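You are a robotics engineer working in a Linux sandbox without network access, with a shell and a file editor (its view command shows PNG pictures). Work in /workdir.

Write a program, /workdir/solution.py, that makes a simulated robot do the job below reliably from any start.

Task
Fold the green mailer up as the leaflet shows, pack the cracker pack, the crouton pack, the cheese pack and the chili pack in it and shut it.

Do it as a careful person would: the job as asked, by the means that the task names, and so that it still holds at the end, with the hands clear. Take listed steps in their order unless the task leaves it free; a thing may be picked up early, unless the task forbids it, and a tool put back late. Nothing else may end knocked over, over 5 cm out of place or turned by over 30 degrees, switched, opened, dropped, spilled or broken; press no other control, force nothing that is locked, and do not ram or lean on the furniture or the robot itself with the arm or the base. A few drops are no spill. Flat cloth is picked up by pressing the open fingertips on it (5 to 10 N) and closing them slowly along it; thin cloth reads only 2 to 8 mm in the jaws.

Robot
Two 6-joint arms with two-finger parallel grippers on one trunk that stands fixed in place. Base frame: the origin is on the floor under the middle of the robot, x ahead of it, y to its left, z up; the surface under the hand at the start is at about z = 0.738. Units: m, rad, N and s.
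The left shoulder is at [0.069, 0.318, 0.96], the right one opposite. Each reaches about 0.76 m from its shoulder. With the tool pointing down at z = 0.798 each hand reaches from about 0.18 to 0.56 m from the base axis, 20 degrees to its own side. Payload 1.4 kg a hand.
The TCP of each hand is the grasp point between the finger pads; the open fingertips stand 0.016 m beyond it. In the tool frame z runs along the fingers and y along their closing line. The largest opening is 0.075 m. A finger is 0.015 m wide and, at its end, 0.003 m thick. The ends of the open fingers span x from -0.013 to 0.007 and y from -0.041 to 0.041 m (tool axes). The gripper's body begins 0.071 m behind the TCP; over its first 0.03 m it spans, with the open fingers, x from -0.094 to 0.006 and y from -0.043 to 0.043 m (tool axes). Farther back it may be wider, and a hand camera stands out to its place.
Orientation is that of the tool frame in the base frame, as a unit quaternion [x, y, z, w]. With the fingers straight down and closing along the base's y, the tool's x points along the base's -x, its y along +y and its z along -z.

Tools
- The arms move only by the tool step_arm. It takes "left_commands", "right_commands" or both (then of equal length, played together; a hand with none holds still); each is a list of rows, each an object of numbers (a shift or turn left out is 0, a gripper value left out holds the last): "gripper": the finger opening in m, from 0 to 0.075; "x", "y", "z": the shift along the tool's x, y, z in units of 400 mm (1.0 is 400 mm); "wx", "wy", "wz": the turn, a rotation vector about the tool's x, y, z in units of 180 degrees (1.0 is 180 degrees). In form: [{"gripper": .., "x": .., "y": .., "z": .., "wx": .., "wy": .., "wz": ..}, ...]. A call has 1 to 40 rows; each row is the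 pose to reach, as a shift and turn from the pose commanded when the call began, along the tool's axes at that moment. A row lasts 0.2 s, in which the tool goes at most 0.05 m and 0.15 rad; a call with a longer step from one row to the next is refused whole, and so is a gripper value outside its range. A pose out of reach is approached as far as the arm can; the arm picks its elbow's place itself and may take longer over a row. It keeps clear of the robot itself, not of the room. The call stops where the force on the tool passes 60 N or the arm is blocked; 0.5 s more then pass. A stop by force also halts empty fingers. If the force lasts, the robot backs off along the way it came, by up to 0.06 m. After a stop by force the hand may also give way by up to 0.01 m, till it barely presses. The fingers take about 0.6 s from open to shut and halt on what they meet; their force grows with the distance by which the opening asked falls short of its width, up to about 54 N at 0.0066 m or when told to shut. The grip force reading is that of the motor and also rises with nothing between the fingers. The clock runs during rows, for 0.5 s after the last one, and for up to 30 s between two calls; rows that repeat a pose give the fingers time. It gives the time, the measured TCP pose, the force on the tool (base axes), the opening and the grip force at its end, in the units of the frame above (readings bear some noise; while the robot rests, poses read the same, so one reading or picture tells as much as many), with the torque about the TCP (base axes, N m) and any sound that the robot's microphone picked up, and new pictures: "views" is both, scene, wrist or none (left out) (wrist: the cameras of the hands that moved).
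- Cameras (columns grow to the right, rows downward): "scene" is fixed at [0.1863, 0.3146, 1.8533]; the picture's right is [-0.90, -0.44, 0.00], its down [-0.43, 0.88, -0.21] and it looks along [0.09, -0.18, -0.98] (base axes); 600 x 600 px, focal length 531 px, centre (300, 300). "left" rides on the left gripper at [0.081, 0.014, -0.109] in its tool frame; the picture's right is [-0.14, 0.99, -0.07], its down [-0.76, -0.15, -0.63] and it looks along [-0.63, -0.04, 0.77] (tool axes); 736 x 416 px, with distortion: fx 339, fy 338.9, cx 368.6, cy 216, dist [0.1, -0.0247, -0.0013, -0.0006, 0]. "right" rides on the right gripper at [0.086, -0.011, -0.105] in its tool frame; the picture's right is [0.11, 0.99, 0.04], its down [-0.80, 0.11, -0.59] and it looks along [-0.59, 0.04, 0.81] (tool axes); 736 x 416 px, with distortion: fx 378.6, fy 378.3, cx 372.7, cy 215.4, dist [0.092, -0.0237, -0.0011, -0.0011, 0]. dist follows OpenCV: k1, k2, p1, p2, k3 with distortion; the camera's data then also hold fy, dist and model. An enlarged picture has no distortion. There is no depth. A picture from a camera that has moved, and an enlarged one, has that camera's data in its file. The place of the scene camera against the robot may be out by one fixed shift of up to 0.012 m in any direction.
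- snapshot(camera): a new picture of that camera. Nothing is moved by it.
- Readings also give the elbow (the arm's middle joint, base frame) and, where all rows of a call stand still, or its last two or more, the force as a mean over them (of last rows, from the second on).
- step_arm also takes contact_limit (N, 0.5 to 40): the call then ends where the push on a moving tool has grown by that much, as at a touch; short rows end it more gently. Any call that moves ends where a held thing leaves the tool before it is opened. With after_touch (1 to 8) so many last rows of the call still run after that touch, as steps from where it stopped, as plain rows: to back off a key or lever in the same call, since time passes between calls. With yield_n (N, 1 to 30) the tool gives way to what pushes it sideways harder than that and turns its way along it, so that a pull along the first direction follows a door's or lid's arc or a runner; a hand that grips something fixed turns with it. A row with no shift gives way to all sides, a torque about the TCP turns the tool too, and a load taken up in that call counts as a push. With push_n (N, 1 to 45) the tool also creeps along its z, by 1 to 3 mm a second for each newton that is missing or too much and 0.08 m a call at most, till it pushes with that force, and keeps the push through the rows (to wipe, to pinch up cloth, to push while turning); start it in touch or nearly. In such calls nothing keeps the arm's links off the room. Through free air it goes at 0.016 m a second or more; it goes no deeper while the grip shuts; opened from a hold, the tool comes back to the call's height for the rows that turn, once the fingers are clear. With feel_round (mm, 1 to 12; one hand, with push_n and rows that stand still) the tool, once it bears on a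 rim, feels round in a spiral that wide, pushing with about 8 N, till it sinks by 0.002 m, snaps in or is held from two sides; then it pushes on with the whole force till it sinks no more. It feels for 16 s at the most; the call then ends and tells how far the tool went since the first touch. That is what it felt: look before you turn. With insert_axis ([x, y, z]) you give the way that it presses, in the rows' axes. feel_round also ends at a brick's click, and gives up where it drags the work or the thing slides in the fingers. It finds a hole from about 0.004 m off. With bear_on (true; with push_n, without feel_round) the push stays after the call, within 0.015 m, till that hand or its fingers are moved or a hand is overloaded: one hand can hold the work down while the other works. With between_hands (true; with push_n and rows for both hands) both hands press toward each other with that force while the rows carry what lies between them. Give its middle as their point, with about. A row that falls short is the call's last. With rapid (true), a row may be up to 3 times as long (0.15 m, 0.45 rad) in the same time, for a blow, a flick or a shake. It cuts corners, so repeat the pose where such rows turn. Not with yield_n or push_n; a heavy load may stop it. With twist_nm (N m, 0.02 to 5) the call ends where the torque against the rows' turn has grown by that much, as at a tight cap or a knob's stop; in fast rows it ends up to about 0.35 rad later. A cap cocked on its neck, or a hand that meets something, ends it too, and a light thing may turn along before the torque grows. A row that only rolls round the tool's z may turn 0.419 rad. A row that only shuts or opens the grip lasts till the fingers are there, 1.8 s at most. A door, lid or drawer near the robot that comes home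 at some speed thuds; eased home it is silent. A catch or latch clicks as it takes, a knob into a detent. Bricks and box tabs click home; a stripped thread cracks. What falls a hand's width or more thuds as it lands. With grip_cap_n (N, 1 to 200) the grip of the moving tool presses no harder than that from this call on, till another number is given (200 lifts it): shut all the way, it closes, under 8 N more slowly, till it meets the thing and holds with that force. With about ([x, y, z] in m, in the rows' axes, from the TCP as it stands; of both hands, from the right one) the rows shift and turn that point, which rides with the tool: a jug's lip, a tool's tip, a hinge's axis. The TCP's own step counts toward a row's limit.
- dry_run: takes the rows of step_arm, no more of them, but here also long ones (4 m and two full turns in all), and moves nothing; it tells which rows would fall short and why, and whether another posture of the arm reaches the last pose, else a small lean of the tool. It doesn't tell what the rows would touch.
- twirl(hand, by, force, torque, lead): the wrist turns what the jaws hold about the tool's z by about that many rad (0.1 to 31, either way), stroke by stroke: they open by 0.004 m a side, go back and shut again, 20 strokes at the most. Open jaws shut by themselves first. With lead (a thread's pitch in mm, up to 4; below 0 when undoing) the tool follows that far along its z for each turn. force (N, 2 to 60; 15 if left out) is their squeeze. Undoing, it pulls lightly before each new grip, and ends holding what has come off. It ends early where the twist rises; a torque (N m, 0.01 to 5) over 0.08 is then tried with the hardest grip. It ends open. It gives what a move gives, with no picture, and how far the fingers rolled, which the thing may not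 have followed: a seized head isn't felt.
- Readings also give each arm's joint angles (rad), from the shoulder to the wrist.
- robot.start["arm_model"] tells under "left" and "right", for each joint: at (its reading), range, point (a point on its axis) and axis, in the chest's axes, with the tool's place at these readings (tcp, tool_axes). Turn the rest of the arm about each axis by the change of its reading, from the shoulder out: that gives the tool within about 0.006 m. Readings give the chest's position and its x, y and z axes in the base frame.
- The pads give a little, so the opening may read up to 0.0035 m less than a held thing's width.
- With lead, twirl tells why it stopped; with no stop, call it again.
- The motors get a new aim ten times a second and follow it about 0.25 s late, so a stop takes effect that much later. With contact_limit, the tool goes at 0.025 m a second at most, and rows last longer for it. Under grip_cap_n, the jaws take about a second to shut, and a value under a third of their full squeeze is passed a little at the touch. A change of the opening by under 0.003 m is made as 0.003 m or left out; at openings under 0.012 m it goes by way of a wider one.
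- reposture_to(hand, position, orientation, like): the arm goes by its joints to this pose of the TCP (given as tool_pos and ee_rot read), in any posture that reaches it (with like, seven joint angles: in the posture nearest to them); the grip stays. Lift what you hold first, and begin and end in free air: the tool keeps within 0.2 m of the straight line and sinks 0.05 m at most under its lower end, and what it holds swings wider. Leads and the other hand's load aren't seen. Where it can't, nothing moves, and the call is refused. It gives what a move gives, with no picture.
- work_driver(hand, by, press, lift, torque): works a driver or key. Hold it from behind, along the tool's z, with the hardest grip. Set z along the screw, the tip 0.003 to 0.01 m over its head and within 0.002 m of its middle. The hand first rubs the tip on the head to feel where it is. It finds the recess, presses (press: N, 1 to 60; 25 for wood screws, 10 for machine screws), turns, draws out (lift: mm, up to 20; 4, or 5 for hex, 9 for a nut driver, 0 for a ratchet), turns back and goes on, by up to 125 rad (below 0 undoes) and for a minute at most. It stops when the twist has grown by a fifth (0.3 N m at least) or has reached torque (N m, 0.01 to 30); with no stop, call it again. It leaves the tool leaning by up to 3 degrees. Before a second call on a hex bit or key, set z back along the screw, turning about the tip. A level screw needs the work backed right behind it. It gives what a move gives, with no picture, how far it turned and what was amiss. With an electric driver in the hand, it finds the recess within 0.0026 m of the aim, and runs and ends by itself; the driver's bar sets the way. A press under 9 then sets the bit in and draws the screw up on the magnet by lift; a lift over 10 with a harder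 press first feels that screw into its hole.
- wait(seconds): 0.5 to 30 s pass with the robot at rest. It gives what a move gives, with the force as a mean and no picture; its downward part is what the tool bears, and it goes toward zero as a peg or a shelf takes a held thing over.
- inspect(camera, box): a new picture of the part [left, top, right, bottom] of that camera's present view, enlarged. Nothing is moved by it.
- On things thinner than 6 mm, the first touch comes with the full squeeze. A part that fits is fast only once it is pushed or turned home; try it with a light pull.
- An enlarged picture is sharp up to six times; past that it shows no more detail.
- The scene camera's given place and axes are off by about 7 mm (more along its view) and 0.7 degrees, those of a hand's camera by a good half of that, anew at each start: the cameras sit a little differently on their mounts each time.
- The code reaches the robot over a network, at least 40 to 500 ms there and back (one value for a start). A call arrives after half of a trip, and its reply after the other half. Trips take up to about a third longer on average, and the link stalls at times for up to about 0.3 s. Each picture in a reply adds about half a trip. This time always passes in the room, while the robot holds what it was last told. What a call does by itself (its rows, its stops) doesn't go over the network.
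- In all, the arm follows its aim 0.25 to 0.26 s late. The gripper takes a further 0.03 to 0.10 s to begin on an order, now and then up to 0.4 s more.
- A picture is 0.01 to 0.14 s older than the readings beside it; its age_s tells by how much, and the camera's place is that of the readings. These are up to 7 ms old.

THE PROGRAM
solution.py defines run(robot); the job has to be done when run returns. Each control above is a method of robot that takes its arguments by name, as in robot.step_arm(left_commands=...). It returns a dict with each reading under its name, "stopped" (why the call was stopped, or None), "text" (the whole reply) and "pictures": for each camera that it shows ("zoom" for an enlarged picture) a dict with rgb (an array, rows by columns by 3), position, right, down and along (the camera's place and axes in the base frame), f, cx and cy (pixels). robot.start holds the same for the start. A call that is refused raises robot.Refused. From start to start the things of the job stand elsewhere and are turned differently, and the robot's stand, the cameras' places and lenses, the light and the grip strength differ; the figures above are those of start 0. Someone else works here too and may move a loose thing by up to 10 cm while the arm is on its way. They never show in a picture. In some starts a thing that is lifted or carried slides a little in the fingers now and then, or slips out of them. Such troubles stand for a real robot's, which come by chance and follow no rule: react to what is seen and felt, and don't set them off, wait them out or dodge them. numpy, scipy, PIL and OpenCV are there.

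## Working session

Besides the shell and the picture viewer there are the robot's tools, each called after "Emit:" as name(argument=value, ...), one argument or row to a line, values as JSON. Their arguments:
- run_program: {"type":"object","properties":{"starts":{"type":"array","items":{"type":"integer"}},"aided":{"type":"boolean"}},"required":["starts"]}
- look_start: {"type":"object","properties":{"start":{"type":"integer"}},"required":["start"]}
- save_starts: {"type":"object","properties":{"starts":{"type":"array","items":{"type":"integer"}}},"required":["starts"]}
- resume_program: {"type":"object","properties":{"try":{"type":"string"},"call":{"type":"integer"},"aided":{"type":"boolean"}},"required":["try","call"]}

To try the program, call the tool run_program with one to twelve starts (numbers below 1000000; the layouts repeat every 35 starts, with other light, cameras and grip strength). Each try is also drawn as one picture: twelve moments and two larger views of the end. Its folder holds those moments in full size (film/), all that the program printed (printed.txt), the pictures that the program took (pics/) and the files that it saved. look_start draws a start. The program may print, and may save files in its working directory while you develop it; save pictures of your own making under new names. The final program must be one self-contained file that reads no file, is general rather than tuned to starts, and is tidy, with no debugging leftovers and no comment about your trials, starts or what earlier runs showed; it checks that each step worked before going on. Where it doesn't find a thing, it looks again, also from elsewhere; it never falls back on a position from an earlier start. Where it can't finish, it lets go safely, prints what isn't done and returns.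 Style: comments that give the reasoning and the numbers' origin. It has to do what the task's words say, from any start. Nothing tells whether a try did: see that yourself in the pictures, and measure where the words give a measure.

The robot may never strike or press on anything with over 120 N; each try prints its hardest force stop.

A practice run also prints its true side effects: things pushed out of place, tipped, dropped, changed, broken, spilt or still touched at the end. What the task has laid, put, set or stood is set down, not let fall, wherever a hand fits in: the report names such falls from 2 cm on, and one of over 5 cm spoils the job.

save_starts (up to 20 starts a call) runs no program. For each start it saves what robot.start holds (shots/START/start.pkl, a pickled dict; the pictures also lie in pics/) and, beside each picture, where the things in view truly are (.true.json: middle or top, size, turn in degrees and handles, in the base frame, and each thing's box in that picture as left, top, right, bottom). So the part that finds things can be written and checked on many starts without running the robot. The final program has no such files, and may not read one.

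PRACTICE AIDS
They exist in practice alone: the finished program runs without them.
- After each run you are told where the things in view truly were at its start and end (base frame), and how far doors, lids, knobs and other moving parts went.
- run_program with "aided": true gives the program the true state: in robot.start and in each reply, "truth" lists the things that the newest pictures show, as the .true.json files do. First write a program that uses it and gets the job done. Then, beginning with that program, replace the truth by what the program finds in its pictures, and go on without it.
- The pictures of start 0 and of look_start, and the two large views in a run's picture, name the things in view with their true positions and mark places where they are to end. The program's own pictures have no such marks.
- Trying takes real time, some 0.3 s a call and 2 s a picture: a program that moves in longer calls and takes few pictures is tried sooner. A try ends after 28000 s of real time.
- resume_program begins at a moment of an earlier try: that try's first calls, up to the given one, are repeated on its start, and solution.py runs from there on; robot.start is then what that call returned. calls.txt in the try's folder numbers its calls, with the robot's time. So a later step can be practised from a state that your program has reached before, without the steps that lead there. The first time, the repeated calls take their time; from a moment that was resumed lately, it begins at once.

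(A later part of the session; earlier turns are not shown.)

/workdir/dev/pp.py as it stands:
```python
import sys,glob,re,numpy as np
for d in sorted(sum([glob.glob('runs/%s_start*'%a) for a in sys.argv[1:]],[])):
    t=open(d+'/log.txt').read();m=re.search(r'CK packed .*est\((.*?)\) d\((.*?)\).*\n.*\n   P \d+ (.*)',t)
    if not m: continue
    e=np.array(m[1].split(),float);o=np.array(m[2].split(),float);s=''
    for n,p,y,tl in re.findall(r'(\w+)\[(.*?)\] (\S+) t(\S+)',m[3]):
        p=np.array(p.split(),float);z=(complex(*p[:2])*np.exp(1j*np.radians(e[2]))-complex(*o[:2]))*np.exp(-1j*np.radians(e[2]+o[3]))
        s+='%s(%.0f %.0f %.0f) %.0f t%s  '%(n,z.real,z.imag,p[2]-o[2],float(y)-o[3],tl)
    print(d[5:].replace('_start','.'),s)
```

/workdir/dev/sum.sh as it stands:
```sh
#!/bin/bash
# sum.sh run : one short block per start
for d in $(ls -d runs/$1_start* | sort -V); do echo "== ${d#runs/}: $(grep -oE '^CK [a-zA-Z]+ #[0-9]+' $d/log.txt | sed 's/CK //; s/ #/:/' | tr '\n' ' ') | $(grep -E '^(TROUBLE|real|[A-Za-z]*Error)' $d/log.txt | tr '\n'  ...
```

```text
truly, at the start (base frame, m): green mailer middle [0.366, 0.016, 0.745], turned -122.0 degrees; cracker pack middle [0.679, 0.123, 0.752], turned 146.0 degrees; green mailer inside top [0.369, 0.014, 0.747], turned -122.0 degrees; crouton pack middle [0.444, -0.319, 0.752], turned -148.0 degrees; cheese pack middle [0.315, -0.267, 0.753], turned 27.0 degrees; chili pack middle [0.549, 0.426, 0.752], turned 119.0 degrees; green mailer right wall top middle [0.277, -0.129, 0.745], turned to 0.0 degrees (shut 90.0, open 0.0); green mailer right outer wall middle [0.295, -0.099, 0.745], turned to 0.0 degrees (shut 90.0, open 0.0); green mailer right inner wall middle [0.259, -0.158, 0.745], turned to 0.0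 degrees (shut 90.0, open 0.0); green mailer right back ear middle [0.379, -0.143, 0.745], turned to 0.0 degrees (shut 90.0, open 0.0); green mailer right front ear middle [0.218, -0.044, 0.745], turned to -0.0 degrees (shut 90.0, open 0.0); green mailer right lid wing middle [0.468, -0.182, 0.745], turned to 0.0 degrees (shut 90.0, open 0.0); green mailer back wall middle [0.448, -0.034, 0.745], turned to -0.0 degrees (shut 90.0, open 0.0); green mailer front wall middle [0.285, 0.066, 0.745], turned to 0.0 degrees (shut 90.0, open 0.0); green mailer lid middle [0.527, -0.083, 0.745], turned to -0.0 degrees (shut 90.0, open 0.0); wooden taster spoon middle [0.499, 0.756, 0.793], turned -105.0 degrees
truly, at the end (base frame, m): green mailer middle [0.459, -0.004, 0.745], turned -94.0 degrees; green mailer right wall top middle [0.452, -0.104, 0.808], turned to 90.1 degrees (shut 90.0, open 0.0); green mailer left wall top middle [0.465, 0.096, 0.808], turned to 90.3 degrees (shut 90.0, open 0.0); green mailer right lid wing middle [0.453, -0.097, 0.782], turned to 89.0 degrees (shut 90.0, open 0.0); green mailer right outer wall middle [0.452, -0.108, 0.777], turned to 89.6 degrees (shut 90.0, open 0.0); green mailer right inner wall middle [0.453, -0.101, 0.777], turned to 89.3 degrees (shut 90.0, open 0.0); green mailer left lid wing middle [0.465, 0.088, 0.782], turned to 89.0 degrees (shut 90.0, open 0.0); green mailer left outer wall middle [0.465, 0.099, 0.777], turned to 89.6 degrees (shut 90.0, open 0.0); green mailer left inner wall middle [0.465, 0.092, 0.777], turned to 89.0 degrees (shut 90.0, open 0.0); green mailer front wall middle [0.394, 0.0, 0.776], turned to 89.3 degrees (shut 90.0, open 0.0); green mailer tuck flap middle [0.397, 0.0, 0.775],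 turned to 88.4 degrees (shut 90.0, open 0.0); green mailer lid middle [0.459, -0.004, 0.806], turned to 91.2 degrees (shut 90.0, open 0.0); green mailer back wall middle [0.522, -0.008, 0.777], turned to 90.9 degrees (shut 90.0, open 0.0)
truly, parts that move: green mailer right wall top turns from 90 (shut) to 0 (open) degrees: 0 at the start, 0 to 98.9 on the way, 90.1 at the end; green mailer right outer wall turns from 90 (shut) to 0 (open) degrees: 0 at the start, 0 to 90.4 on the way, 89.6 at the end; green mailer right inner wall turns from 90 (shut) to 0 (open) degrees: 0 at the start, 0 to 111.2 on the way, 89.3 at the end; green mailer right back ear turns from 90 (shut) to 0 (open) degrees: 0 at the start, 0 to 155.9 on the way, 89.6 at the end; green mailer right front ear turns from 90 (shut) to 0 (open) degrees: -0 at the start, -1 to 159.6 on the way, 89.6 at the end; green mailer right lid wing turns from 90 (shut) to 0 (open) degrees: 0 at the start, 0 to 96.7 on the way, 89 at the end; green mailer back wall turns from 90 (shut) to 0 (open) degrees: -0 at the start, -0.2 to 91.3 on the way, 90.9 at the end; green mailer front wall turns from 90 (shut) to 0 (open) degrees: 0 at the start, 0 to 134.7 on the way, 89.3 at the end

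start 85: the program ran to its end; ended at 233 s after 117 calls; force stops 0; side effects: none; picture: runs/098_start85/film.png
truly, at the start (base frame, m): green mailer middle [0.415, 0.097, 0.746], turned -128.0 degrees; cracker pack middle [0.573, -0.245, 0.753], turned 129.0 degrees; green mailer inside top [0.418, 0.094, 0.747], turned -128.0 degrees; crouton pack middle [0.438, 0.47, 0.753], turned 107.0 degrees; cheese pack middle [0.337, -0.187, 0.753], turned 43.0 degrees; chili pack middle [0.673, 0.383, 0.752], turned -27.0 degrees; green mailer right inner wall middle [0.289, -0.064, 0.746], turned to 0.0 degrees (shut 90.0, open 0.0); green mailer right wall top middle [0.31, -0.037, 0.746], turned to 0.0 degrees (shut 90.0, open 0.0); green mailer right outer wall middle [0.331, -0.01, 0.746], turned to 0.0 degrees (shut 90.0, open 0.0); green mailer front wall middle [0.34, 0.155, 0.746], turned to 0.0 degrees (shut 90.0, open 0.0); green mailer right front ear middle [0.261, 0.054, 0.746], turned to -0.0 degrees (shut 90.0, open 0.0); green mailer left front ear middle [0.42, 0.256, 0.746], turned to -0.0 degrees (shut 90.0, open 0.0); green mailer right back ear middle [0.41, -0.063, 0.746], turned to 0.0 degrees (shut 90.0, open 0.0); green mailer left outer wall middle [0.498, 0.203, 0.746], turned to 0.0 degrees (shut 90.0, open 0.0); green mailer left wall top middle [0.52, 0.23, 0.746], turned to 0.0 degrees (shut 90.0, open 0.0); green mailer right lid wing middle [0.494, -0.112, 0.746], turned to 0.0 degrees (shut 90.0, open 0.0)
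truly, at the end (base frame, m): green mailer middle [0.415, 0.097, 0.746], turned -128.0 degrees; cracker pack middle [0.573, -0.245, 0.753], turned 129.0 degrees; green mailer inside top [0.418, 0.094, 0.747], turned -128.0 degrees; crouton pack middle [0.438, 0.47, 0.753], turned 107.0 degrees; cheese pack middle [0.337, -0.187, 0.753], turned 43.0 degrees; chili pack middle [0.673, 0.383, 0.752], turned -27.0 degrees; green mailer front wall middle [0.34, 0.155, 0.746], turned to 0.0 degrees (shut 90.0, open 0.0); green mailer right inner wall middle [0.289, -0.064, 0.746], turned to 0.0 degrees (shut 90.0, open 0.0); green mailer right front ear middle [0.261, 0.054, 0.746], turned to -0.0 degrees (shut 90.0, open 0.0); green mailer left front ear middle [0.42, 0.256, 0.746], turned to -0.0 degrees (shut 90.0, open 0.0); green mailer right wall top middle [0.31, -0.037, 0.746], turned to 0.0 degrees (shut 90.0, open 0.0); green mailer right back ear middle [0.41, -0.063, 0.746], turned to 0.0 degrees (shut 90.0, open 0.0); green mailer right outer wall middle [0.331, -0.01, 0.746], turned to 0.0 degrees (shut 90.0, open 0.0); green mailer left outer wall middle [0.498, 0.203, 0.746], turned to 0.0 degrees (shut 90.0, open 0.0); green mailer right lid wing middle [0.494, -0.112, 0.746], turned to 0.0 degrees (shut 90.0, open 0.0); green mailer left wall top middle [0.52, 0.23, 0.746], turned to 0.0 degrees (shut 90.0, open 0.0)
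truly, parts that move: green mailer right inner wall turns from 90 (shut) to 0 (open) degrees: 0 at the start, 0 to 0 on the way, 0 at the end; green mailer right wall top turns from 90 (shut) to 0 (open) degrees: 0 at the start, 0 to 0 on the way, 0 at the end; green mailer right outer wall turns from 90 (shut) to 0 (open) degrees: 0 at the start, 0 to 0 on the way, 0 at the end; green mailer front wall turns from 90 (shut) to 0 (open) degrees: 0 at the start, 0 to 0 on the way, 0 at the end; green mailer right front ear turns from 90 (shut) to 0 (open) degrees: -0 at the start, -0 to -0 on the way, -0 at the end; green mailer left front ear turns from 90 (shut) to 0 (open) degrees: -0 at the start, -0 to -0 on the way, -0 at the end; green mailer right back ear turns from 90 (shut) to 0 (open) degrees: 0 at the start, 0 to 0 on the way, 0 at the end; green mailer left outer wall turns from 90 (shut) to 0 (open) degrees: 0 at the start, 0 to 0 on the way, 0 at the end

start 89: the program ran to its end; ended at 1535 s after 820 calls; force stops 0; side effects: none; picture: runs/098_start89/film.png
truly, at the start (base frame, m): green mailer middle [0.423, 0.088, 0.738], turned -97.0 degrees; cracker pack middle [0.495, 0.448, 0.745], turned -127.0 degrees; green mailer inside top [0.427, 0.087, 0.74], turned -97.0 degrees; crouton pack middle [0.757, 0.303, 0.745], turned -55.0 degrees; cheese pack middle [0.506, -0.263, 0.745], turned -1.0 degrees; chili pack middle [0.355, -0.306, 0.745], turned 150.0 degrees; green mailer left front ear middle [0.346, 0.227, 0.738], turned to -0.0 degrees (shut 90.0, open 0.0); green mailer right front ear middle [0.313, -0.028, 0.738], turned to -0.0 degrees (shut 90.0, open 0.0); green mailer right wall top middle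 [0.401, -0.081, 0.738], turned to 0.0 degrees (shut 90.0, open 0.0); green mailer right outer wall middle [0.405, -0.046, 0.738], turned to 0.0 degrees (shut 90.0, open 0.0); green mailer right inner wall middle [0.396, -0.115, 0.738], turned to 0.0 degrees (shut 90.0, open 0.0); green mailer left outer wall middle [0.44, 0.221, 0.738], turned to 0.0 degrees (shut 90.0, open 0.0); green mailer left wall top middle [0.445, 0.256, 0.738], turned to 0.0 degrees (shut 90.0, open 0.0); green mailer front wall middle [0.328, 0.1, 0.738], turned to 0.0 degrees (shut 90.0, open 0.0); green mailer left inner wall middle [0.449, 0.29, 0.738], turned to 0.0 degrees (shut 90.0, open 0.0); green mailer right back ear middle [0.5, -0.052, 0.738], turned to 0.0 degrees (shut 90.0, open 0.0)
truly, at the end (base frame, m): green mailer middle [0.452, -0.017, 0.738], turned -93.0 degrees; green mailer right wall top middle [0.447, -0.117, 0.801], turned to 93.5 degrees (shut 90.0, open 0.0); green mailer left wall top middle [0.458, 0.083, 0.801], turned to 91.3 degrees (shut 90.0, open 0.0); green mailer right lid wing middle [0.447, -0.109, 0.776], turned to 89.0 degrees (shut 90.0, open 0.0); green mailer right outer wall middle [0.447, -0.12, 0.77], turned to 89.6 degrees (shut 90.0, open 0.0); green mailer right inner wall middle [0.447, -0.113, 0.77], turned to 85.8 degrees (shut 90.0, open 0.0); green mailer left lid wing middle [0.458, 0.076, 0.776], turned to 89.0 degrees (shut 90.0, open 0.0); green mailer left outer wall middle [0.458, 0.087, 0.77], turned to 89.6 degrees (shut 90.0, open 0.0); green mailer front wall middle [0.388, -0.013, 0.77], turned to 89.3 degrees (shut 90.0, open 0.0); green mailer left inner wall middle [0.458, 0.08, 0.77], turned to 88.1 degrees (shut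 90.0, open 0.0); green mailer tuck flap middle [0.391, -0.013, 0.769], turned to 88.3 degrees (shut 90.0, open 0.0); green mailer lid middle [0.453, -0.017, 0.799], turned to 91.3 degrees (shut 90.0, open 0.0); green mailer back wall middle [0.516, -0.02, 0.77], turned to 90.9 degrees (shut 90.0, open 0.0)
truly, parts that move: green mailer left front ear turns from 90 (shut) to 0 (open) degrees: -0 at the start, -1.3 to 162.2 on the way, 89.6 at the end; green mailer right front ear turns from 90 (shut) to 0 (open) degrees: -0 at the start, -1.3 to 163.1 on the way, 89.6 at the end; green mailer right wall top turns from 90 (shut) to 0 (open) degrees: 0 at the start, 0 to 98.7 on the way, 93.5 at the end; green mailer right outer wall turns from 90 (shut) to 0 (open) degrees: 0 at the start, 0 to 90.4 on the way, 89.6 at the end; green mailer right inner wall turns from 90 (shut) to 0 (open) degrees: 0 at the start, 0 to 110.5 on the way, 85.8 at the end; green mailer left outer wall turns from 90 (shut) to 0 (open) degrees: 0 at the start, 0 to 90.4 on the way, 89.6 at the end; green mailer left wall top turns from 90 (shut) to 0 (open) degrees: 0 at the start, 0 to 99 on the way, 91.3 at the end; green mailer front wall turns from 90 (shut) to 0 (open) degrees: 0 at the start, 0 to 134.9 on the way, 89.3 at the end

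start 105: the program ran to its end; ended at 1358 s after 768 calls; force stops 0; side effects: none; picture: runs/098_start105/film.png
truly, at the start (base frame, m): green mailer middle [0.286, 0.143, 0.739], turned -90.0 degrees; cracker pack middle [0.243, 0.603, 0.747], turned -112.0 degrees; green mailer inside top [0.29, 0.143, 0.741], turned -90.0 degrees; crouton pack middle [0.355, -0.247, 0.747], turned -5.0 degrees; cheese pack middle [0.346, 0.575, 0.746], turned -138.0 degrees; chili pack middle [0.416, -0.067, 0.746], turned -116.0 degrees; green mailer left inner wall middle [0.286, 0.347, 0.739], turned to 0.0 degrees (shut 90.0, open 0.0); green mailer left wall top middle [0.286, 0.313, 0.739], turned to 0.0 degrees (shut 90.0, open 0.0); green mailer left outer wall middle [0.286, 0.278, 0.739], turned to 0.0 degrees (shut 90.0, open 0.0); green mailer left back ear middle [0.38, 0.272, 0.739], turned to 0.0 degrees (shut 90.0, open 0.0); green mailer left front ear middle [0.192, 0.271, 0.739], turned to -0.0 degrees (shut 90.0, open 0.0); green mailer left lid wing middle [0.477, 0.259, 0.739], turned to 0.0 degrees (shut 90.0, open 0.0); green mailer back wall middle [0.382, 0.143, 0.739], turned to -0.0 degrees (shut 90.0, open 0.0); green mailer lid middle [0.476, 0.144, 0.739], turned to -0.0 degrees (shut 90.0, open 0.0); green mailer right inner wall middle [0.287, -0.061, 0.739], turned to 0.0 degrees (shut 90.0, open 0.0); green mailer right wall top middle [0.287, -0.027, 0.739], turned to 0.0 degrees (shut 90.0, open 0.0)
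truly, at the end (base frame, m): green mailer middle [0.446, -0.005, 0.739], turned -91.0 degrees; green mailer right wall top middle [0.444, -0.105, 0.802], turned to 91.9 degrees (shut 90.0, open 0.0); green mailer left wall top middle [0.448, 0.095, 0.802], turned to 91.0 degrees (shut 90.0, open 0.0); green mailer right lid wing middle [0.444, -0.098, 0.777], turned to 89.0 degrees (shut 90.0, open 0.0); green mailer right outer wall middle [0.444, -0.109, 0.771], turned to 89.6 degrees (shut 90.0, open 0.0); green mailer right inner wall middle [0.444, -0.102, 0.771], turned to 87.4 degrees (shut 90.0, open 0.0); green mailer left lid wing middle [0.448, 0.087, 0.777], turned to 89.0 degrees (shut 90.0, open 0.0); green mailer left outer wall middle [0.448, 0.098, 0.771], turned to 89.6 degrees (shut 90.0, open 0.0); green mailer left inner wall middle [0.448, 0.091, 0.771], turned to 88.4 degrees (shut 90.0, open 0.0); green mailer front wall middle [0.382, -0.004, 0.771], turned to 89.2 degrees (shut 90.0, open 0.0); green mailer tuck flap middle [0.385, -0.004, 0.77], turned to 88.6 degrees (shut 90.0, open 0.0); green mailer lid middle [0.446, -0.005, 0.8], turned to 91.0 degrees (shut 90.0, open 0.0); green mailer back wall middle [0.509, -0.007, 0.771], turned to 91.1 degrees (shut 90.0, open 0.0)
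truly, parts that move: green mailer left inner wall turns from 90 (shut) to 0 (open) degrees: 0 at the start, 0 to 111.1 on the way, 88.4 at the end; green mailer left wall top turns from 90 (shut) to 0 (open) degrees: 0 at the start, 0 to 98.7 on the way, 91 at the end; green mailer left outer wall turns from 90 (shut) to 0 (open) degrees: 0 at the start, 0 to 90.4 on the way, 89.6 at the end; green mailer left back ear turns from 90 (shut) to 0 (open) degrees: 0 at the start, 0 to 157.6 on the way, 89.6 at the end; green mailer left front ear turns from 90 (shut) to 0 (open) degrees: -0 at the start, -0.8 to 161.9 on the way, 89.6 at the end; green mailer left lid wing turns from 90 (shut) to 0 (open) degrees: 0 at the start, -0.4 to 94.6 on the way, 89 at the end; green mailer back wall turns from 90 (shut) to 0 (open) degrees: -0 at the start, -0.4 to 91.3 on the way, 91.1 at the end; green mailer lid turns from 90 (shut) to 0 (open) degrees: -0 at the start, -2.3 to 91 on the way, 91 at the end

start 107: the program ran to its end; ended at 1504 s after 862 calls; force stops 0; side effects: none; picture: runs/098_start107/film.png
truly, at the start (base frame, m): green mailer middle [0.499, 0.114, 0.747], turned 137.0 degrees; cracker pack middle [0.418, 0.458, 0.755], turned -18.0 degrees; green mailer inside top [0.496, 0.111, 0.748], turned 137.0 degrees; crouton pack middle [0.552, 0.336, 0.755], turned -85.0 degrees; cheese pack middle [0.576, -0.235, 0.754], turned -65.0 degrees; chili pack middle [0.323, -0.256, 0.753], turned -19.0 degrees; green mailer tuck flap middle [0.307, -0.089, 0.747], turned to -0.0 degrees (shut 90.0, open 0.0); green mailer right wall top middle [0.375, 0.23, 0.747], turned to 0.0 degrees (shut 90.0, open 0.0); green mailer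 right inner wall middle [0.35, 0.254, 0.747], turned to 0.0 degrees (shut 90.0, open 0.0); green mailer right outer wall middle [0.401, 0.207, 0.747], turned to 0.0 degrees (shut 90.0, open 0.0); green mailer lid middle [0.369, -0.024, 0.747], turned to 0.0 degrees (shut 90.0, open 0.0); green mailer right back ear middle [0.341, 0.134, 0.747], turned to 0.0 degrees (shut 90.0, open 0.0); green mailer left lid wing middle [0.452, -0.104, 0.747], turned to 0.0 degrees (shut 90.0, open 0.0); green mailer right lid wing middle [0.284, 0.055, 0.747], turned to 0.0 degrees (shut 90.0, open 0.0); green mailer right front ear middle [0.47, 0.271, 0.747], turned to -0.0 degrees (shut 90.0, open 0.0); green mailer back wall middle [0.433, 0.044, 0.747], turned to -0.0 degrees (shut 90.0, open 0.0)
truly, at the end (base frame, m): green mailer middle [0.446, -0.011, 0.747], turned -98.0 degrees; green mailer right wall top middle [0.432, -0.11, 0.81], turned to 90.3 degrees (shut 90.0, open 0.0); green mailer left wall top middle [0.46, 0.089, 0.81], turned to 90.7 degrees (shut 90.0, open 0.0); green mailer right outer wall middle [0.431, -0.113, 0.779], turned to 89.6 degrees (shut 90.0, open 0.0); green mailer right lid wing middle [0.433, -0.102, 0.784], turned to 89.0 degrees (shut 90.0, open 0.0); green mailer right inner wall middle [0.432, -0.106, 0.779], turned to 89.0 degrees (shut 90.0, open 0.0); green mailer left lid wing middle [0.459, 0.081, 0.784], turned to 89.0 degrees (shut 90.0, open 0.0); green mailer left outer wall middle [0.461, 0.092, 0.779], turned to 89.6 degrees (shut 90.0, open 0.0); green mailer left inner wall middle [0.46, 0.085, 0.779], turned to 88.7 degrees (shut 90.0, open 0.0); green mailer front wall middle [0.382, -0.002, 0.778], turned to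 89.3 degrees (shut 90.0, open 0.0); green mailer tuck flap middle [0.385, -0.002, 0.777], turned to 88.3 degrees (shut 90.0, open 0.0); green mailer lid middle [0.447, -0.011, 0.808], turned to 91.3 degrees (shut 90.0, open 0.0); green mailer back wall middle [0.509, -0.02, 0.779], turned to 90.9 degrees (shut 90.0, open 0.0)
truly, parts that move: green mailer tuck flap turns from 90 (shut) to 0 (open) degrees: -0 at the start, -8.9 to 114.1 on the way, 88.3 at the end; green mailer right wall top turns from 90 (shut) to 0 (open) degrees: 0 at the start, 0 to 98.8 on the way, 90.3 at the end; green mailer right inner wall turns from 90 (shut) to 0 (open) degrees: 0 at the start, 0 to 109.4 on the way, 89 at the end; green mailer right outer wall turns from 90 (shut) to 0 (open) degrees: 0 at the start, 0 to 90.4 on the way, 89.6 at the end; green mailer lid turns from 90 (shut) to 0 (open) degrees: 0 at the start, -3.2 to 91.3 on the way, 91.3 at the end; green mailer right back ear turns from 90 (shut) to 0 (open) degrees: 0 at the start, 0 to 158.2 on the way, 89.6 at the end; green mailer left lid wing turns from 90 (shut) to 0 (open) degrees: 0 at the start, -0.3 to 95.1 on the way, 89 at the end; green mailer right lid wing turns from 90 (shut) to 0 (open) degrees: 0 at the start, 0 to 94.3 on the way, 89 at the end

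start 108: the program ran to its end; ended at 1489 s after 821 calls; force stops 0; side effects: none; picture: runs/098_start108/film.png
truly, at the start (base frame, m): green mailer middle [0.469, 0.107, 0.741], turned -72.0 degrees; cracker pack middle [0.674, 0.51, 0.749], turned 86.0 degrees; green mailer inside top [0.473, 0.108, 0.742], turned -72.0 degrees; crouton pack middle [0.458, 0.436, 0.749], turned -21.0 degrees; cheese pack middle [0.515, -0.216, 0.748], turned 59.0 degrees; chili pack middle [0.656, -0.097, 0.747], turned -171.0 degrees; green mailer left front ear middle [0.34, 0.201, 0.741], turned to -0.0 degrees (shut 90.0, open 0.0); green mailer left inner wall middle [0.407, 0.301, 0.741], turned to 0.0 degrees (shut 90.0, open 0.0); green mailer left wall top middle [0.417, 0.269, 0.741], turned to 0.0 degrees (shut 90.0, open 0.0); green mailer left outer wall middle [0.428, 0.235, 0.741], turned to 0.0 degrees (shut 90.0, open 0.0); green mailer front wall middle [0.378, 0.078, 0.741], turned to 0.0 degrees (shut 90.0, open 0.0); green mailer left back ear middle [0.519, 0.258, 0.741], turned to 0.0 degrees (shut 90.0, open 0.0); green mailer back wall middle [0.56, 0.136, 0.741], turned to -0.0 degrees (shut 90.0, open 0.0); green mailer left lid wing middle [0.615, 0.275, 0.741], turned to 0.0 degrees (shut 90.0, open 0.0); green mailer right front ear middle [0.418, -0.044, 0.741], turned to -0.0 degrees (shut 90.0, open 0.0); green mailer right inner wall middle [0.531, -0.088, 0.741], turned to 0.0 degrees (shut 90.0, open 0.0)
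truly, at the end (base frame, m): green mailer middle [0.464, -0.007, 0.741], turned -95.0 degrees; green mailer right wall top middle [0.456, -0.107, 0.804], turned to 90.7 degrees (shut 90.0, open 0.0); green mailer left wall top middle [0.472, 0.093, 0.804], turned to 90.6 degrees (shut 90.0, open 0.0); green mailer right lid wing middle [0.456, -0.099, 0.778], turned to 89.0 degrees (shut 90.0, open 0.0); green mailer right outer wall middle [0.455, -0.11, 0.773], turned to 89.6 degrees (shut 90.0, open 0.0); green mailer right inner wall middle [0.456, -0.103, 0.773], turned to 88.6 degrees (shut 90.0, open 0.0); green mailer left lid wing middle [0.471, 0.085, 0.778], turned to 89.0 degrees (shut 90.0, open 0.0); green mailer left outer wall middle [0.472, 0.096, 0.773], turned to 89.6 degrees (shut 90.0, open 0.0); green mailer left inner wall middle [0.472, 0.089, 0.773], turned to 88.8 degrees (shut 90.0, open 0.0); green mailer front wall middle [0.4, -0.002, 0.772], turned to 89.2 degrees (shut 90.0, open 0.0); green mailer tuck flap middle [0.403, -0.002, 0.771], turned to 88.7 degrees (shut 90.0, open 0.0); green mailer lid middle [0.464, -0.007, 0.801], turned to 90.9 degrees (shut 90.0, open 0.0); green mailer back wall middle [0.527, -0.012, 0.772], turned to 91.2 degrees (shut 90.0, open 0.0)
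truly, parts that move: green mailer left front ear turns from 90 (shut) to 0 (open) degrees: -0 at the start, -1.2 to 161.4 on the way, 89.6 at the end; green mailer left inner wall turns from 90 (shut) to 0 (open) degrees: 0 at the start, 0 to 109.2 on the way, 88.8 at the end; green mailer left wall top turns from 90 (shut) to 0 (open) degrees: 0 at the start, 0 to 98.9 on the way, 90.6 at the end; green mailer left outer wall turns from 90 (shut) to 0 (open) degrees: 0 at the start, 0 to 90.4 on the way, 89.6 at the end; green mailer front wall turns from 90 (shut) to 0 (open) degrees: 0 at the start, 0 to 134.8 on the way, 89.2 at the end; green mailer left back ear turns from 90 (shut) to 0 (open) degrees: 0 at the start, 0 to 154.4 on the way, 89.6 at the end; green mailer back wall turns from 90 (shut) to 0 (open) degrees: -0 at the start, -0.2 to 91.3 on the way, 91.2 at the end; green mailer left lid wing turns from 90 (shut) to 0 (open) degrees: 0 at the start, 0 to 96.1 on the way, 89 at the end
```

```bash
cd /workdir; N=3 bash dev/sum.sh 098 | cut -c1-260; cut -c1-170 runs/098_start85/log.txt | tail -30; python3 dev/pp.py 098
```

```text
== 098_start70: survey:82 laid:220 beL:251 beR:284 fw:326 feL:349 feR:374 lsL:400 lsR:424 lw:484 tray:507 packed:686 shut:784  | real 2018 cpu 65 MB 309 
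 61 left hand out of reach, approached as far as the arm can: row 4 (r; REFUSED 62 reposture_to it found no way there; nothing moved; 70 left hand out of reach, approached as far as the arm can: row 1 (r;
== 098_start71: survey:70 laid:203 beL:236 beR:265 fw:332 feL:359 feR:384 lsL:419 lsR:443 lw:513 tray:534 packed:726 shut:836  | real 2080 cpu 66 MB 328 

== 098_start78: survey:78 laid:220 beL:251 beR:283 fw:327 feL:350 feR:375 lsL:401 lsR:425 lw:485 tray:506 packed:721 shut:856  | real 2040 cpu 69 MB 312 
 LIMIT 118 left 0  go;
== 098_start79: survey:70 laid:221 beL:255 beR:297 fw:338 feL:360 feR:385 lsL:409 lsR:433 lw:499 tray:521 packed:747 shut:854  | real 1935 cpu 68 MB 308 
 490 (left hand): the held thing left the tool; the commanded pose is ; LIMIT 617 left 0  go; LIMIT 623 left 0  go;
== 098_start81: survey:65 laid:243 beL:276 beR:308 fw:350 feL:374 feR:399 lsL:423 lsR:447 lw:510 tray:531 packed:727 shut:828  | real 2053 cpu 63 MB 310 
 LIMIT 776 right 2  go;
== 098_start85:  | TROUBLE there aren't four packs to be seen real 190 cpu 18 MB 273 

== 098_start86: survey:91 laid:222 beL:263 beR:293 fw:338 feL:363 feR:386 lsL:412 lsR:437 lw:501 tray:523 packed:712 shut:813  | real 1909 cpu 65 MB 311 
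 78 left hand out of reach, approached as far as the arm can: row 10 (; 81 left hand out of reach, approached as far as the arm can: row 3 (r; REFUSED 82 reposture_to it found no way there; nothing moved;
== 098_start88: survey:83 laid:268 beL:299 beR:337 fw:379 feL:400 feR:425 lsL:450 lsR:475 lw:537 tray:557 packed:721 shut:826  | real 1963 cpu 68 MB 334 

== 098_start89: survey:65 laid:185 beL:217 beR:249 fw:290 feL:315 feR:340 lsL:364 lsR:404 lw:467 tray:488 packed:718 shut:820  | real 1942 cpu 63 MB 306 
 LIMIT 541 left 2  go; LIMIT 771 right 2  go;
== 098_start105: survey:78 laid:220 beL:252 beR:283 fw:322 feL:344 feR:367 lsL:391 lsR:414 lw:479 tray:500 packed:663 shut:768  | real 1811 cpu 67 MB 313 
 61 left hand out of reach, approached as far as the arm can: row 2 (r; LIMIT 118 left 0  go;
== 098_start107: survey:65 laid:276 beL:307 beR:338 fw:380 feL:404 feR:425 lsL:450 lsR:475 lw:542 tray:563 packed:768 shut:862  | real 1944 cpu 69 MB 324 
 LIMIT 213 right 2  go;
== 098_start108: survey:78 laid:197 beL:241 beR:272 fw:315 feL:338 feR:360 lsL:386 lsR:412 lw:487 tray:510 packed:712 shut:821  | real 1952 cpu 62 MB 342 
 LIMIT 520 left 2  go;
 #1 survey:2 l tip[-355 -132 242] off[1 1 0] w75 F[-0. -0. -1.3] d(-97 15 -38) 
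 #40 sweep:4 l tip[-159 -411 236] off[0 1 0] w75 F[-0. -0.1 -0.1] d(-2 4 -0) 
 #43 sweep:4 l tip[-114 -272 235] off[2 -1 -1] w75 F[-0.3 0. 1.2] d(-2 4 -0) 
 #46 sweep:4 l tip[ 9 -191 236] off[1 0 0] w75 F[-0.2 -0. -0.1] d(-2 4 -0) 
 #53 approach:11 l tip[-371 -14 94] off[1 0 1] w75 F[0.3 -0.3 0.5] d(-2 4 -0) 
 #56 approach:11 r tip[319 110 79] off[0 0 2] w75 F[-0.5 0.2 -1.9] d(-2 4 -0) 
 #59 approach:11 r tip[155 290 79] off[-1 -1 2] w75 F[-0. 0.4 -0.7] d(-2 4 -0) 
 #62 sweep:4 l tip[-158 -411 235] off[1 1 -1] w75 F[-0.1 -0.2 1.5] d(-2 4 -0) 
 #65 sweep:4 l tip[-115 -271 236] off[0 0 0] w75 F[-0.1 -0. -0. ] d(-2 4 -0) 
 #68 sweep:4 l tip[ 9 -191 236] off[1 0 0] w75 F[-0.2 -0.1 -0.4] d(-2 4 -0) 
 #75 approach:11 r tip[22 294 86] off[2 -1 1] w75 F[-0.2 0.2 0. ] d(-2 4 -0) 
 #80 sweep:4 l tip[-158 -411 236] off[0 1 0] w75 F[-0. -0.2 0.7] d(-2 4 -0) 
 #83 sweep:4 l tip[-115 -271 236] off[0 0 0] w75 F[-0.1 -0.1 -0.3] d(-2 4 -0) 
 #86 sweep:4 l tip[ 8 -191 236] off[0 0 0] w75 F[-0.1 -0. 0.1] d(-2 4 -0) 
 #93 approach:11 l tip[-71 -140 80] off[1 2 2] w75 F[-0.5 0.4 -2.1] d(-2 4 -0) 
 #95 approach:11 l tip[-123 -146 101] off[1 -1 1] w75 F[-0.5 0.2 -1.3] d(-2 4 -0) 
 #100 approach:11 r tip[12 293 86] off[0 0 2] w75 F[-0.5 0.4 -0.5] d(-2 4 -0) 
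 #105 sweep:4 l tip[-158 -411 235] off[0 0 0] w75 F[0. -0.1 1.2] d(-2 4 -0) 
 #108 sweep:4 l tip[-115 -272 236] off[0 -1 0] w75 F[-0.1 -0. 0.4] d(-2 4 -0) 
 #111 sweep:4 l tip[ 8 -192 236] off[0 0 1] w75 F[-0.1 -0. -0.1] d(-2 4 -0) 
TROUBLE there aren't four packs to be seen
real 190 cpu 18 MB 273
098.105 che(-35 -20 11) -0 t0  chi(36 -24 11) -0 t0  cra(-40 34 12) -0 t0  cro(40 33 12) 1 t0  
098.107 che(36 -20 12) 1 t0  chi(-37 -19 11) 0 t0  cra(-41 33 13) 0 t0  cro(43 31 13) 0 t0  
098.108 che(-40 -24 12) 0 t0  chi(35 -19 11) 2 t0  cra(-43 31 13) 0 t0  cro(38 29 13) 0 t0  
098.70 che(-36 -20 11) -1 t0  chi(36 -22 11) 0 t0  cra(-36 33 12) 0 t0  cro(39 32 12) 0 t0  
098.71 che(38 -24 11) -1 t0  chi(-36 -25 11) -1 t0  cra(43 33 11) -1 t0  cro(-45 32 11) 1 t0  
098.78 che(-35 -21 12) 0 t0  chi(35 -18 12) 1 t0  cra(37 34 12) -1 t0  cro(-42 33 12) 2 t0  
098.79 che(-36 -26 11) -1 t0  chi(35 -25 11) 1 t0  cra(-50 36 12) 2 t0  cro(47 35 12) 0 t0  
098.81 che(36 -19 12) 0 t0  chi(-38 -21 11) 1 t0  cra(-45 32 11) 1 t0  cro(39 32 11) -1 t0  
098.86 che(35 -20 12) 1 t0  chi(-35 -21 11) 0 t0  cra(39 35 12) 1 t0  cro(-39 34 12) 0 t0  
098.88 che(32 -17 11) 1 t0  chi(-40 -20 12) -1 t0  cra(48 36 12) 1 t0  cro(-40 35 12) 2 t0  
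098.89 che(-41 -22 11) -0 t0  chi(34 -19 11) -0 t0  cra(-42 35 11) -0 t0  cro(39 33 11) -0 t0  
```

```bash
cd /workdir && sed -n '/^PACK_HEIGHT/,$p' src/b_vision.py; ls runs/098_start85/pics | tr '\n' ' '
```

```text
PACK_HEIGHT = 17.0                     # all four, within 2 mm


class Pack(Thing):
    """A pack lying flat, its length along its X."""

    @property
    def area(self):
        return self["length"] * self["width"]

    def covers(self, point, margin):
        return all(np.abs(self.local(point))[:2] < np.array([self["length"], self["width"]]) / 2 + margin)

    def draw(self, view):
        corners = np.array([self.at(x * self["length"], y * self["width"], z) for x in (-0.5, 0.5)
                            for y in (-0.5, 0.5) for z in (0, PACK_HEIGHT)])
        hull = cv2.convexHull(np.int32(16 * view.pixels(corners)))
        return cv2.fillPoly(np.zeros(view.mask.shape, np.uint8), [hull], 1, shift=4)


def distance(one, other):
    return np.hypot(one["x"] - other["x"], one["y"] - other["y"])


def outlines_of(mask):
    return cv2.findContours(np.uint8(mask), cv2.RETR_EXTERNAL, cv2.CHAIN_APPROX_NONE)[0]


def pack_around(points, height):
    """The smallest pack that covers these points of the table."""
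    (x, y), (a, b), yaw = cv2.minAreaRect(np.float32(points)[:, :2].copy())
    return Pack(x=x, y=y, z=height, yaw=yaw + 90 * (b > a), length=max(a, b), width=min(a, b))


def packs_of(pixels, clear, view, height, split=True):
    """The packs that the patches of these pixels show, where the view is clear."""
    packs = []
    pixels = cv2.morphologyEx(pixels, cv2.MORPH_OPEN, np.ones((3, 3)))
    for outline in outlines_of(cv2.morphologyEx(pixels, cv2.MORPH_CLOSE, np.ones((5, 5)))):
        hull = cv2.convexHull(outline)
        pack = pack_around([view.spot(pixel, height + PACK_HEIGHT) for pixel in hull[:, 0]], height)
        if pack["width"] < 25 or pack["length"] > 220:
            continue
        patch = copy(view)
        patch.mask, patch.known = cv2.fillPoly(0 * view.mask, [hull], 1), clear
        pack = pack.fitted([patch], STANCE + ("length", "width"), (4, 2))
        if pack["width"] > pack["length"]:
            pack.update(length=pack["width"], width=pack["length"], yaw=pack["yaw"] + 90)
        # One pack's hues span up to 20 degrees, and those of any two lie over 30 apart.
        low, high = np.percentile(view.hue[pixels * patch.mask > 0], (15, 85))
        if split and high - low > 27:
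            parts = [pixels * patch.mask * (sign * (view.hue - (low + high) / 2) > 0) for sign in (-1, 1)]
            pair = [pack for part, other in (parts, parts[::-1]) for pack in packs_of(
                part, clear * (1 - cv2.dilate(other, np.ones((5, 5)))), view, height, False)]
            if len(pair) == 2 and distance(*pair) > 30:
                packs += pair
                continue
        if (45 < pack["length"] < 98 and 30 < pack["width"] < 60
                and pack.mismatch([patch]) < 0.06 * patch.mask.sum()):
            rim = cv2.erode(view.free, np.ones((7, 7)), borderValue=0)[outline[:, 0, 1], outline[:, 0, 0]]
            packs.append(pack.but(dict(whole=rim.mean() > 0.85)))
    return packs


def packs_in(view, height, without=()):
    """The packs that a near view shows on ground of this height, less the given ones."""
    clear = view.free
    for pack in without:
        clear = clear * (1 - cv2.dilate(pack.draw(view), np.ones((11, 11))))
    packs, pale = (packs_of(pixels * clear, clear, view, height) for pixels in (view.vivid, view.tinted))
    # The vivid pixels give the truer outline, unless they are only a part of the pack.
    pale = [seen for seen in pale
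            if all(distance(seen, pack) > 35 or seen.area > 1.13 * pack.area for pack in packs)]
    return pale + [pack for pack in packs if all(distance(seen, pack) > 35 for seen in pale)]


class Table:
    """A map of the table: where it is bare, and where things of a pack's colour and size lie."""

    def __init__(self, views, blank):
        self.grid = table_grid(blank["z"])
        total, wood, vivid = np.zeros((3, *self.grid.shape[:2]))
        for view in views:
            # Steep, near views count most; the scene camera, which is uncalibrated, least.
            away = view.position - self.grid
            weight = (away[..., 2] / np.sum(away ** 2, -1) * 400) ** 2 * (1 if view.arm else 0.01)
            total += weight * view.sample(view.free, self.grid)
            wood += weight * view.sample(view.wood, self.grid)
            vivid += weight * view.sample(view.vivid | view.tinted * view.wood,
                                          self.grid + UP * PACK_HEIGHT / 2)
        top = np.uint8((wood > 0.6 * total) | (panel_at(blank.local(self.grid)) >= 0))
        self.packs = []
        for outline in outlines_of(cv2.morphologyEx(np.uint8(vivid > 0.4 * total), cv2.MORPH_CLOSE,
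                                                    np.ones((3, 3)))):
            pack = pack_around(self.grid[outline[:, 0, 1], outline[:, 0, 0]], blank["z"])
            patch = cv2.fillPoly(0 * top, [outline], 1)
            around = cv2.dilate(patch, np.ones((15, 15))) > patch
            if (20 < pack["width"] and 35 < pack["length"] < 125 and top[around].mean() > 0.55
                    and distance(pack, blank) < 620):
                self.packs.append(pack)
                top |= patch
        self.top = cv2.morphologyEx(top, cv2.MORPH_CLOSE, np.ones((5, 5)))
        self.find_strip(total > 0, blank)
        self.top[self.grid @ self.ahead < self.edge] = 0        # where the blank overhangs

    def find_strip(self, seen, blank):
        """The widest free strip before the robot: from the table's edge to the leaflet."""
        middle = blank.at(0, 60, 0)
        others = self.grid[seen & (cv2.morphologyEx(1 - self.top, cv2.MORPH_OPEN,
                                                    np.ones((7, 7))) > 0)]
        strips = []
        for yaw in range(-45, 46):
            ahead, aside = ((others - middle) @ rz(yaw)).T[:2]
            ahead = np.append(ahead[np.abs(aside) < 280], (-400, 500))
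            near, far = ahead[ahead < 0].max(), ahead[ahead > 0].min()
            strips.append((far - near, yaw, near, far))
        _, self.yaw, near, far = max(strips)
        self.ahead = rz(self.yaw)[:, 0]
        self.edge, self.leaflet = middle @ self.ahead + (near, far)

    def room(self, points):
        """How far points lie within the table's top."""
        return self.depth_in(self.top, points)

    def clearance(self, mailers, points):
        """How far points lie from the mailer in any of these poses."""
        return self.depth_in(1 - np.max([mailer.shadow(self.grid) for mailer in mailers], 0), points)

    def depth_in(self, area, points):
        cells = np.int32((np.array(points) - self.grid[0, 0]) / CELL + 0.5)
        return CELL * cv2.distanceTransform(area, cv2.DIST_L2, 5)[cells[..., 1], cells[..., 0]]


000_left.json 000_left.png 000_right.json 000_right.png 000_scene.json 000_scene.png 004_scene.json 004_scene.png 008_left.json 008_left.png 010_left.json 010_left.png 013_left.json 013_left.png 015_left.json 015_left.png 018_left.json 018_left.png 020_left.json 020_left.png 023_left.json 023_left.png 025_left.json 025_left.png 030_right.json 030_right.png 032_right.json 032_right.png 035_right.json 035_right.png 038_right.json 038_right.png 040_right.json 040_right.png 043_right.json 043_right.png 045_right.json 045_right.png 048_right.json 048_right.png 052_left.json 052_left.png 053_right.json 053_right.png 055_left.json 055_left.png 056_right.json 056_right.png 059_left.json 059_left.png 060_right.json 060_right.png 063_left.json 063_left.png 064_right.json 064_right.png 065_scene.json 065_scene.png 067_left.json 067_left.png 071_right.json 071_right.png 075_right.json 075_right.png 079_left.json 079_left.png 080_right.json 080_right.png 082_left.json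 082_left.png 083_right.json 083_right.png 086_left.json 086_left.png 087_right.json 087_right.png 089_left.json 089_left.png 090_right.json 090_right.png 091_scene.json 091_scene.png 093_right.json 093_right.png 096_right.json 096_right.png 099_left.json 099_left.png 100_right.json 100_right.png 103_left.json 103_left.png 104_right.json 104_right.png 106_left.json 106_left.png 107_right.json 107_right.png 110_left.json 110_left.png 111_right.json 111_right.png 112_scene.json 112_scene.png 114_left.json 114_left.png 116_left.json 116_left.png 119_left.json 119_left.png 123_right.json 123_right.png 125_right.json 125_right.png 129_left.json 129_left.png 130_right.json 130_right.png 132_left.json 132_left.png 133_right.json 133_right.png 135_left.json 135_left.png 136_right.json 136_right.png 139_left.json 139_left.png 140_right.json 140_right.png 141_scene.json 141_scene.png 
```

```bash
cd /workdir && sed -n '1,/^class Thing/p' src/b_vision.py; python3 - <<'E'
import cv2,numpy as np
d='runs/098_start85/pics/'
I=[cv2.imread(d+n+'.png') for n in ('052_left','055_left','059_left','063_left','064_right','093_right')]
cv2.imwrite('tmp/v.png',np.vstack([np.hstack(I[i:i+2]) for i in (0,2,4)]))
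E
cat tmp/pk.py
```

```text
# ---------------------------------------------------------------- seeing the mailer

class View:
    """A picture without distortion, with its camera and its pixels sorted by colour."""

    def __init__(self, picture, arm=None):
        self.lens = np.array([[picture["f"], 0, picture["cx"] - 0.5],
                              [0, picture.get("fy", picture["f"]), picture["cy"] - 0.5],
                              [0, 0, 1]])
        self.rgb = np.ascontiguousarray(picture["rgb"], np.uint8)
        if picture.get("dist") is not None:
            self.rgb = cv2.undistort(self.rgb, self.lens, np.array(picture["dist"], float))
        self.arm = arm
        self.given = (arm and arm.read, 1000 * np.array(picture["position"]),
                      np.array([picture["right"], picture["down"], picture["along"]]).T)
        self.place_camera()
        self.free = np.uint8(self.rgb.any(-1))          # what the hand itself doesn't hide
        for part in hand_shape(arm.width, 4)[:3] if arm else ():
            tip, axes = arm.place()
            cv2.fillPoly(self.free, [cv2.convexHull(np.int32(self.pixels(tip + part @ axes.T)))], 0)
        self.sort_pixels()

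    def sort_pixels(self):
        """Sets the masks of the board, the table, the packs, and of what tells of the board."""
        # Of their summed channels, the board has about 0.12 more green than red, and the table
        # and the board's cut edges at least 0.14 more red than blue.
        red, green, blue = cv2.split(cv2.GaussianBlur(self.rgb.astype(np.float32), (0, 0), 0.7))
        total = red + green + blue + 20
        warmth = (red - blue) / total
        greenness = (green - red) / total * ((warmth < 0.17) & (green > blue))
        board = np.median(np.append(greenness[greenness > 0.065], 0.12))
        self.mask = np.float32(np.clip((greenness / board - 0.25) / 0.3, 0, 1))
        known = np.uint8((self.mask > 0.5) | (warmth > 0.07))
        known = cv2.erode(cv2.dilate(known, np.ones((5, 5))), np.ones((7, 7))) * self.free
        # In log colour ratios, the wood, grey things and their blends lie within 0.05 of one
        # line, and the packs' yellow, orange, red and blue 0.15 to 1 away from it.
        logs = np.log(cv2.GaussianBlur(self.rgb.astype(np.float32), (0, 0), 1) + 10)
        ratios = logs[..., :2] - logs[..., 1:]
        wood = np.median(np.vstack([ratios[(known > 0) & (self.mask < 0.1)], [0.25, 0.25]]), 0)
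        share = np.clip(ratios @ wood / (wood @ wood), 0, 1.15)
        oddness = np.linalg.norm(ratios - share[..., None] * wood, axis=-1) * (self.mask < 0.3)
        self.hue = np.int16(wrap(heading(np.moveaxis(ratios, -1, 0)) + 30))    # rises from blue to yellow
        self.wood = (share > 0.6) * self.free
        self.vivid = (oddness > 0.125) * self.free
        # Gloss may give the yellow pack's top the very hue of the wood. But it is 0.3 or more
        # lighter than the wood around it, whose planks differ by about 0.1.
        light = logs[..., 0]
        ground = np.where(self.wood, light, np.median(np.append(light[self.wood > 0], 5)))
        ground = cv2.medianBlur(np.uint8(45 * ground[::4, ::4] + 0.5), 61) / 45
        lighter = np.maximum(light - cv2.resize(ground, light.shape[::-1]), 0)
        pale = (np.hypot(oddness / 0.09, lighter / 0.2) > 1) & (self.wood | (red > 245))
        self.tinted = self.vivid | pale * self.free
        # What is neither board nor table (the robot, a pack) may hide either, and tells nothing.
        packs = cv2.dilate(cv2.erode(self.vivid, np.ones((7, 7))), np.ones((13, 13)))
        self.known = known * (1 - packs)

    def place_camera(self):
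        self.position, self.axes = self.arm.camera(*self.given) if self.arm else self.given[1:]

    def pixels(self, points):
        local = (points - self.position) @ self.axes
        depth = np.maximum(local[..., 2:], 10)
        return local[..., :2] / depth * np.diag(self.lens)[:2] + self.lens[:2, 2]

    def spot(self, pixel, height):
        """The point at this height that a pixel shows."""
        ray = self.axes @ np.linalg.solve(self.lens, (*pixel, 1))
        return self.position + ray * (height - self.position[2]) / min(ray[2], -1e-3)

    def sample(self, image, points):
        """The image's values at a grid of points; 0 outside the picture."""
        return cv2.remap(image, self.pixels(points).astype(np.float32), None, cv2.INTER_LINEAR)


def blank_panels():
    """The die-cut as measured in pictures of the flat blank: for each panel its parent, the
    way it extends from its crease, the crease's distance that way, and its outline. X runs
    along the mailer to its right and Y toward the lid, from the middle of its floor."""
    def both(*half):
        return list(half) + [(-x, y) for x, y in reversed(half)]

    panels = {
        "floor": (None, None, None, both((103.2, -64), (103.2, 64))),
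        "front wall": ("floor", (0, -1), 64, both(
            (100, -64), (100, -126.4), (11, -126.4), (9.5, -121), (4, -116))),
        "back wall": ("floor", (0, 1), 64, both((100, 64), (100, 127.1))),
        "lid": ("back wall", (0, 1), 127.1, both((92.2, 127.1), (92.2, 251.7))),
        "tuck flap": ("lid", (0, 1), 251.7, both(
            (87.7, 251.7), (87.7, 290), (82, 302.5), (69, 309.6))),
    }
    ear = [(100, 66.3), (155, 66.3), (159.5, 71.7), (159.5, 109), (134, 123), (100, 125.3)]
    for side, word in SIDE_NAME.items():
        for name, parent, crease, outline in (
                ("front ear", "front wall", 100, [(x, -y) for x, y in ear]),
                ("back ear", "back wall", 100, ear),
                ("outer wall", "floor", 103.2,
                 [(103.2, -65.3), (166.3, -65.3), (166.3, 65.3), (103.2, 65.3)]),
                ("wall top", word + " outer wall", 166.3,
                 [(166.3, -63), (173.1, -61), (173.1, 61), (166.3, 63)]),
                ("inner wall", word + " wall top", 173.1,
                 [(173.1, -61), (233.8, -58), (233.8, 58), (173.1, 61)]),
                ("lid wing", "lid", 92.2,
                 [(92.2, 130), (102, 131.8), (109.3, 135.5), (120, 144), (130, 156), (146, 182),
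                  (146, 226.5), (92.2, 246)])):
            panels[word + " " + name] = (parent, (side, 0), crease,
                                         [(side * x, y) for x, y in outline])
    return panels


BOARD = 3.0
PANELS = blank_panels()
OUTLINES = [np.array([(x, y, 0) for x, y in panel[3]], float) for panel in PANELS.values()]
CORNERS = np.concatenate(OUTLINES)
PANEL_NUMBERS = np.arange(len(PANELS))[:, None]
PANEL_MAP = np.full((701, 701), -1, np.int32)    # the panel at each mm of the flat blank
for _index, _outline in enumerate(OUTLINES):
    cv2.fillPoly(PANEL_MAP, [np.int32(16 * (_outline[:, :2] + 350))], _index, shift=4)


def panel_at(points):
    cells = np.clip(points[..., :2] + 350.5, 0, 700).astype(int)
    return PANEL_MAP[cells[..., 1], cells[..., 0]]


def cut_edges():
    """The cut edges in short pieces, and the slots: their panels, corners and outward directions."""
    names, pieces = list(PANELS), []
    for index, outline in enumerate(OUTLINES):
        sense = np.sign(cv2.contourArea(np.float32(outline[:, :2]), oriented=True))
        for a, b in zip(outline, np.roll(outline, -1, 0)):
            length = np.linalg.norm(b - a)
            out = sense * np.cross(b - a, UP) / length
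            marks = np.linspace(a, b, int(length / 10) + 2)
            for c, d in zip(marks, marks[1:]):
                other = panel_at((c + d) / 2 + 2 * out)
                if other < 0 or not (PANELS[names[other]][0] == names[index]
                                     or PANELS[names[index]][0] == names[other]):
                    half = UP * BOARD / 2
                    pieces.append((index, [c - half, d - half, d + half, c + half], out))
    slot = np.array([(94.9, 21, 1.5), (98.5, 21, 1.5), (98.5, 46.3, 1.5), (94.9, 46.3, 1.5)])
    pieces += [(0, slot * (x, y, 1), UP) for x in (-1, 1) for y in (-1, 1)]
    return [np.array(column) for column in zip(*pieces)]


EDGE_PANEL, EDGE_CORNERS, EDGE_OUT = cut_edges()
STANCE = ("x", "y", "yaw")
POSE = ("x", "y", "z", "roll", "pitch", "yaw")


class Thing(dict):
import glob,json,sys
exec(''.join(open(f).read() for f in sorted(glob.glob('src/*.py'))))
def load(f):
    j=json.load(open(f[:-4]+'.json'));j=dict(j);j['rgb']=cv2.imread(f)[...,::-1]
    return View(j)
if __name__=='__main__':
    ims=[]
    for n in('066','121','124'):
        v=load('runs/062_start12/pics/%s_left.png'%n)
        logs = np.log(cv2.GaussianBlur(v.rgb.astype(np.float32), (0, 0), 1) + 10);r=logs[..., :2] - logs[..., 1:]
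        x=v.rgb[...,::-1].copy();x[v.vivid>0]=(255,0,255);ims.append(x[:200,220:520])
        print(n,'wood',np.median(r[20:100,450:600].reshape(-1,2),0),'top',np.median(r[70:110,330:390].reshape(-1,2),0),'side',np.median(r[35:50,330:390].reshape(-1,2),0),[dict((k,round(float(a))) for k,a in p.items()) for p in packs_in(v,738)])
    cv2.imwrite('tmp/z.png',np.hstack(ims))
```

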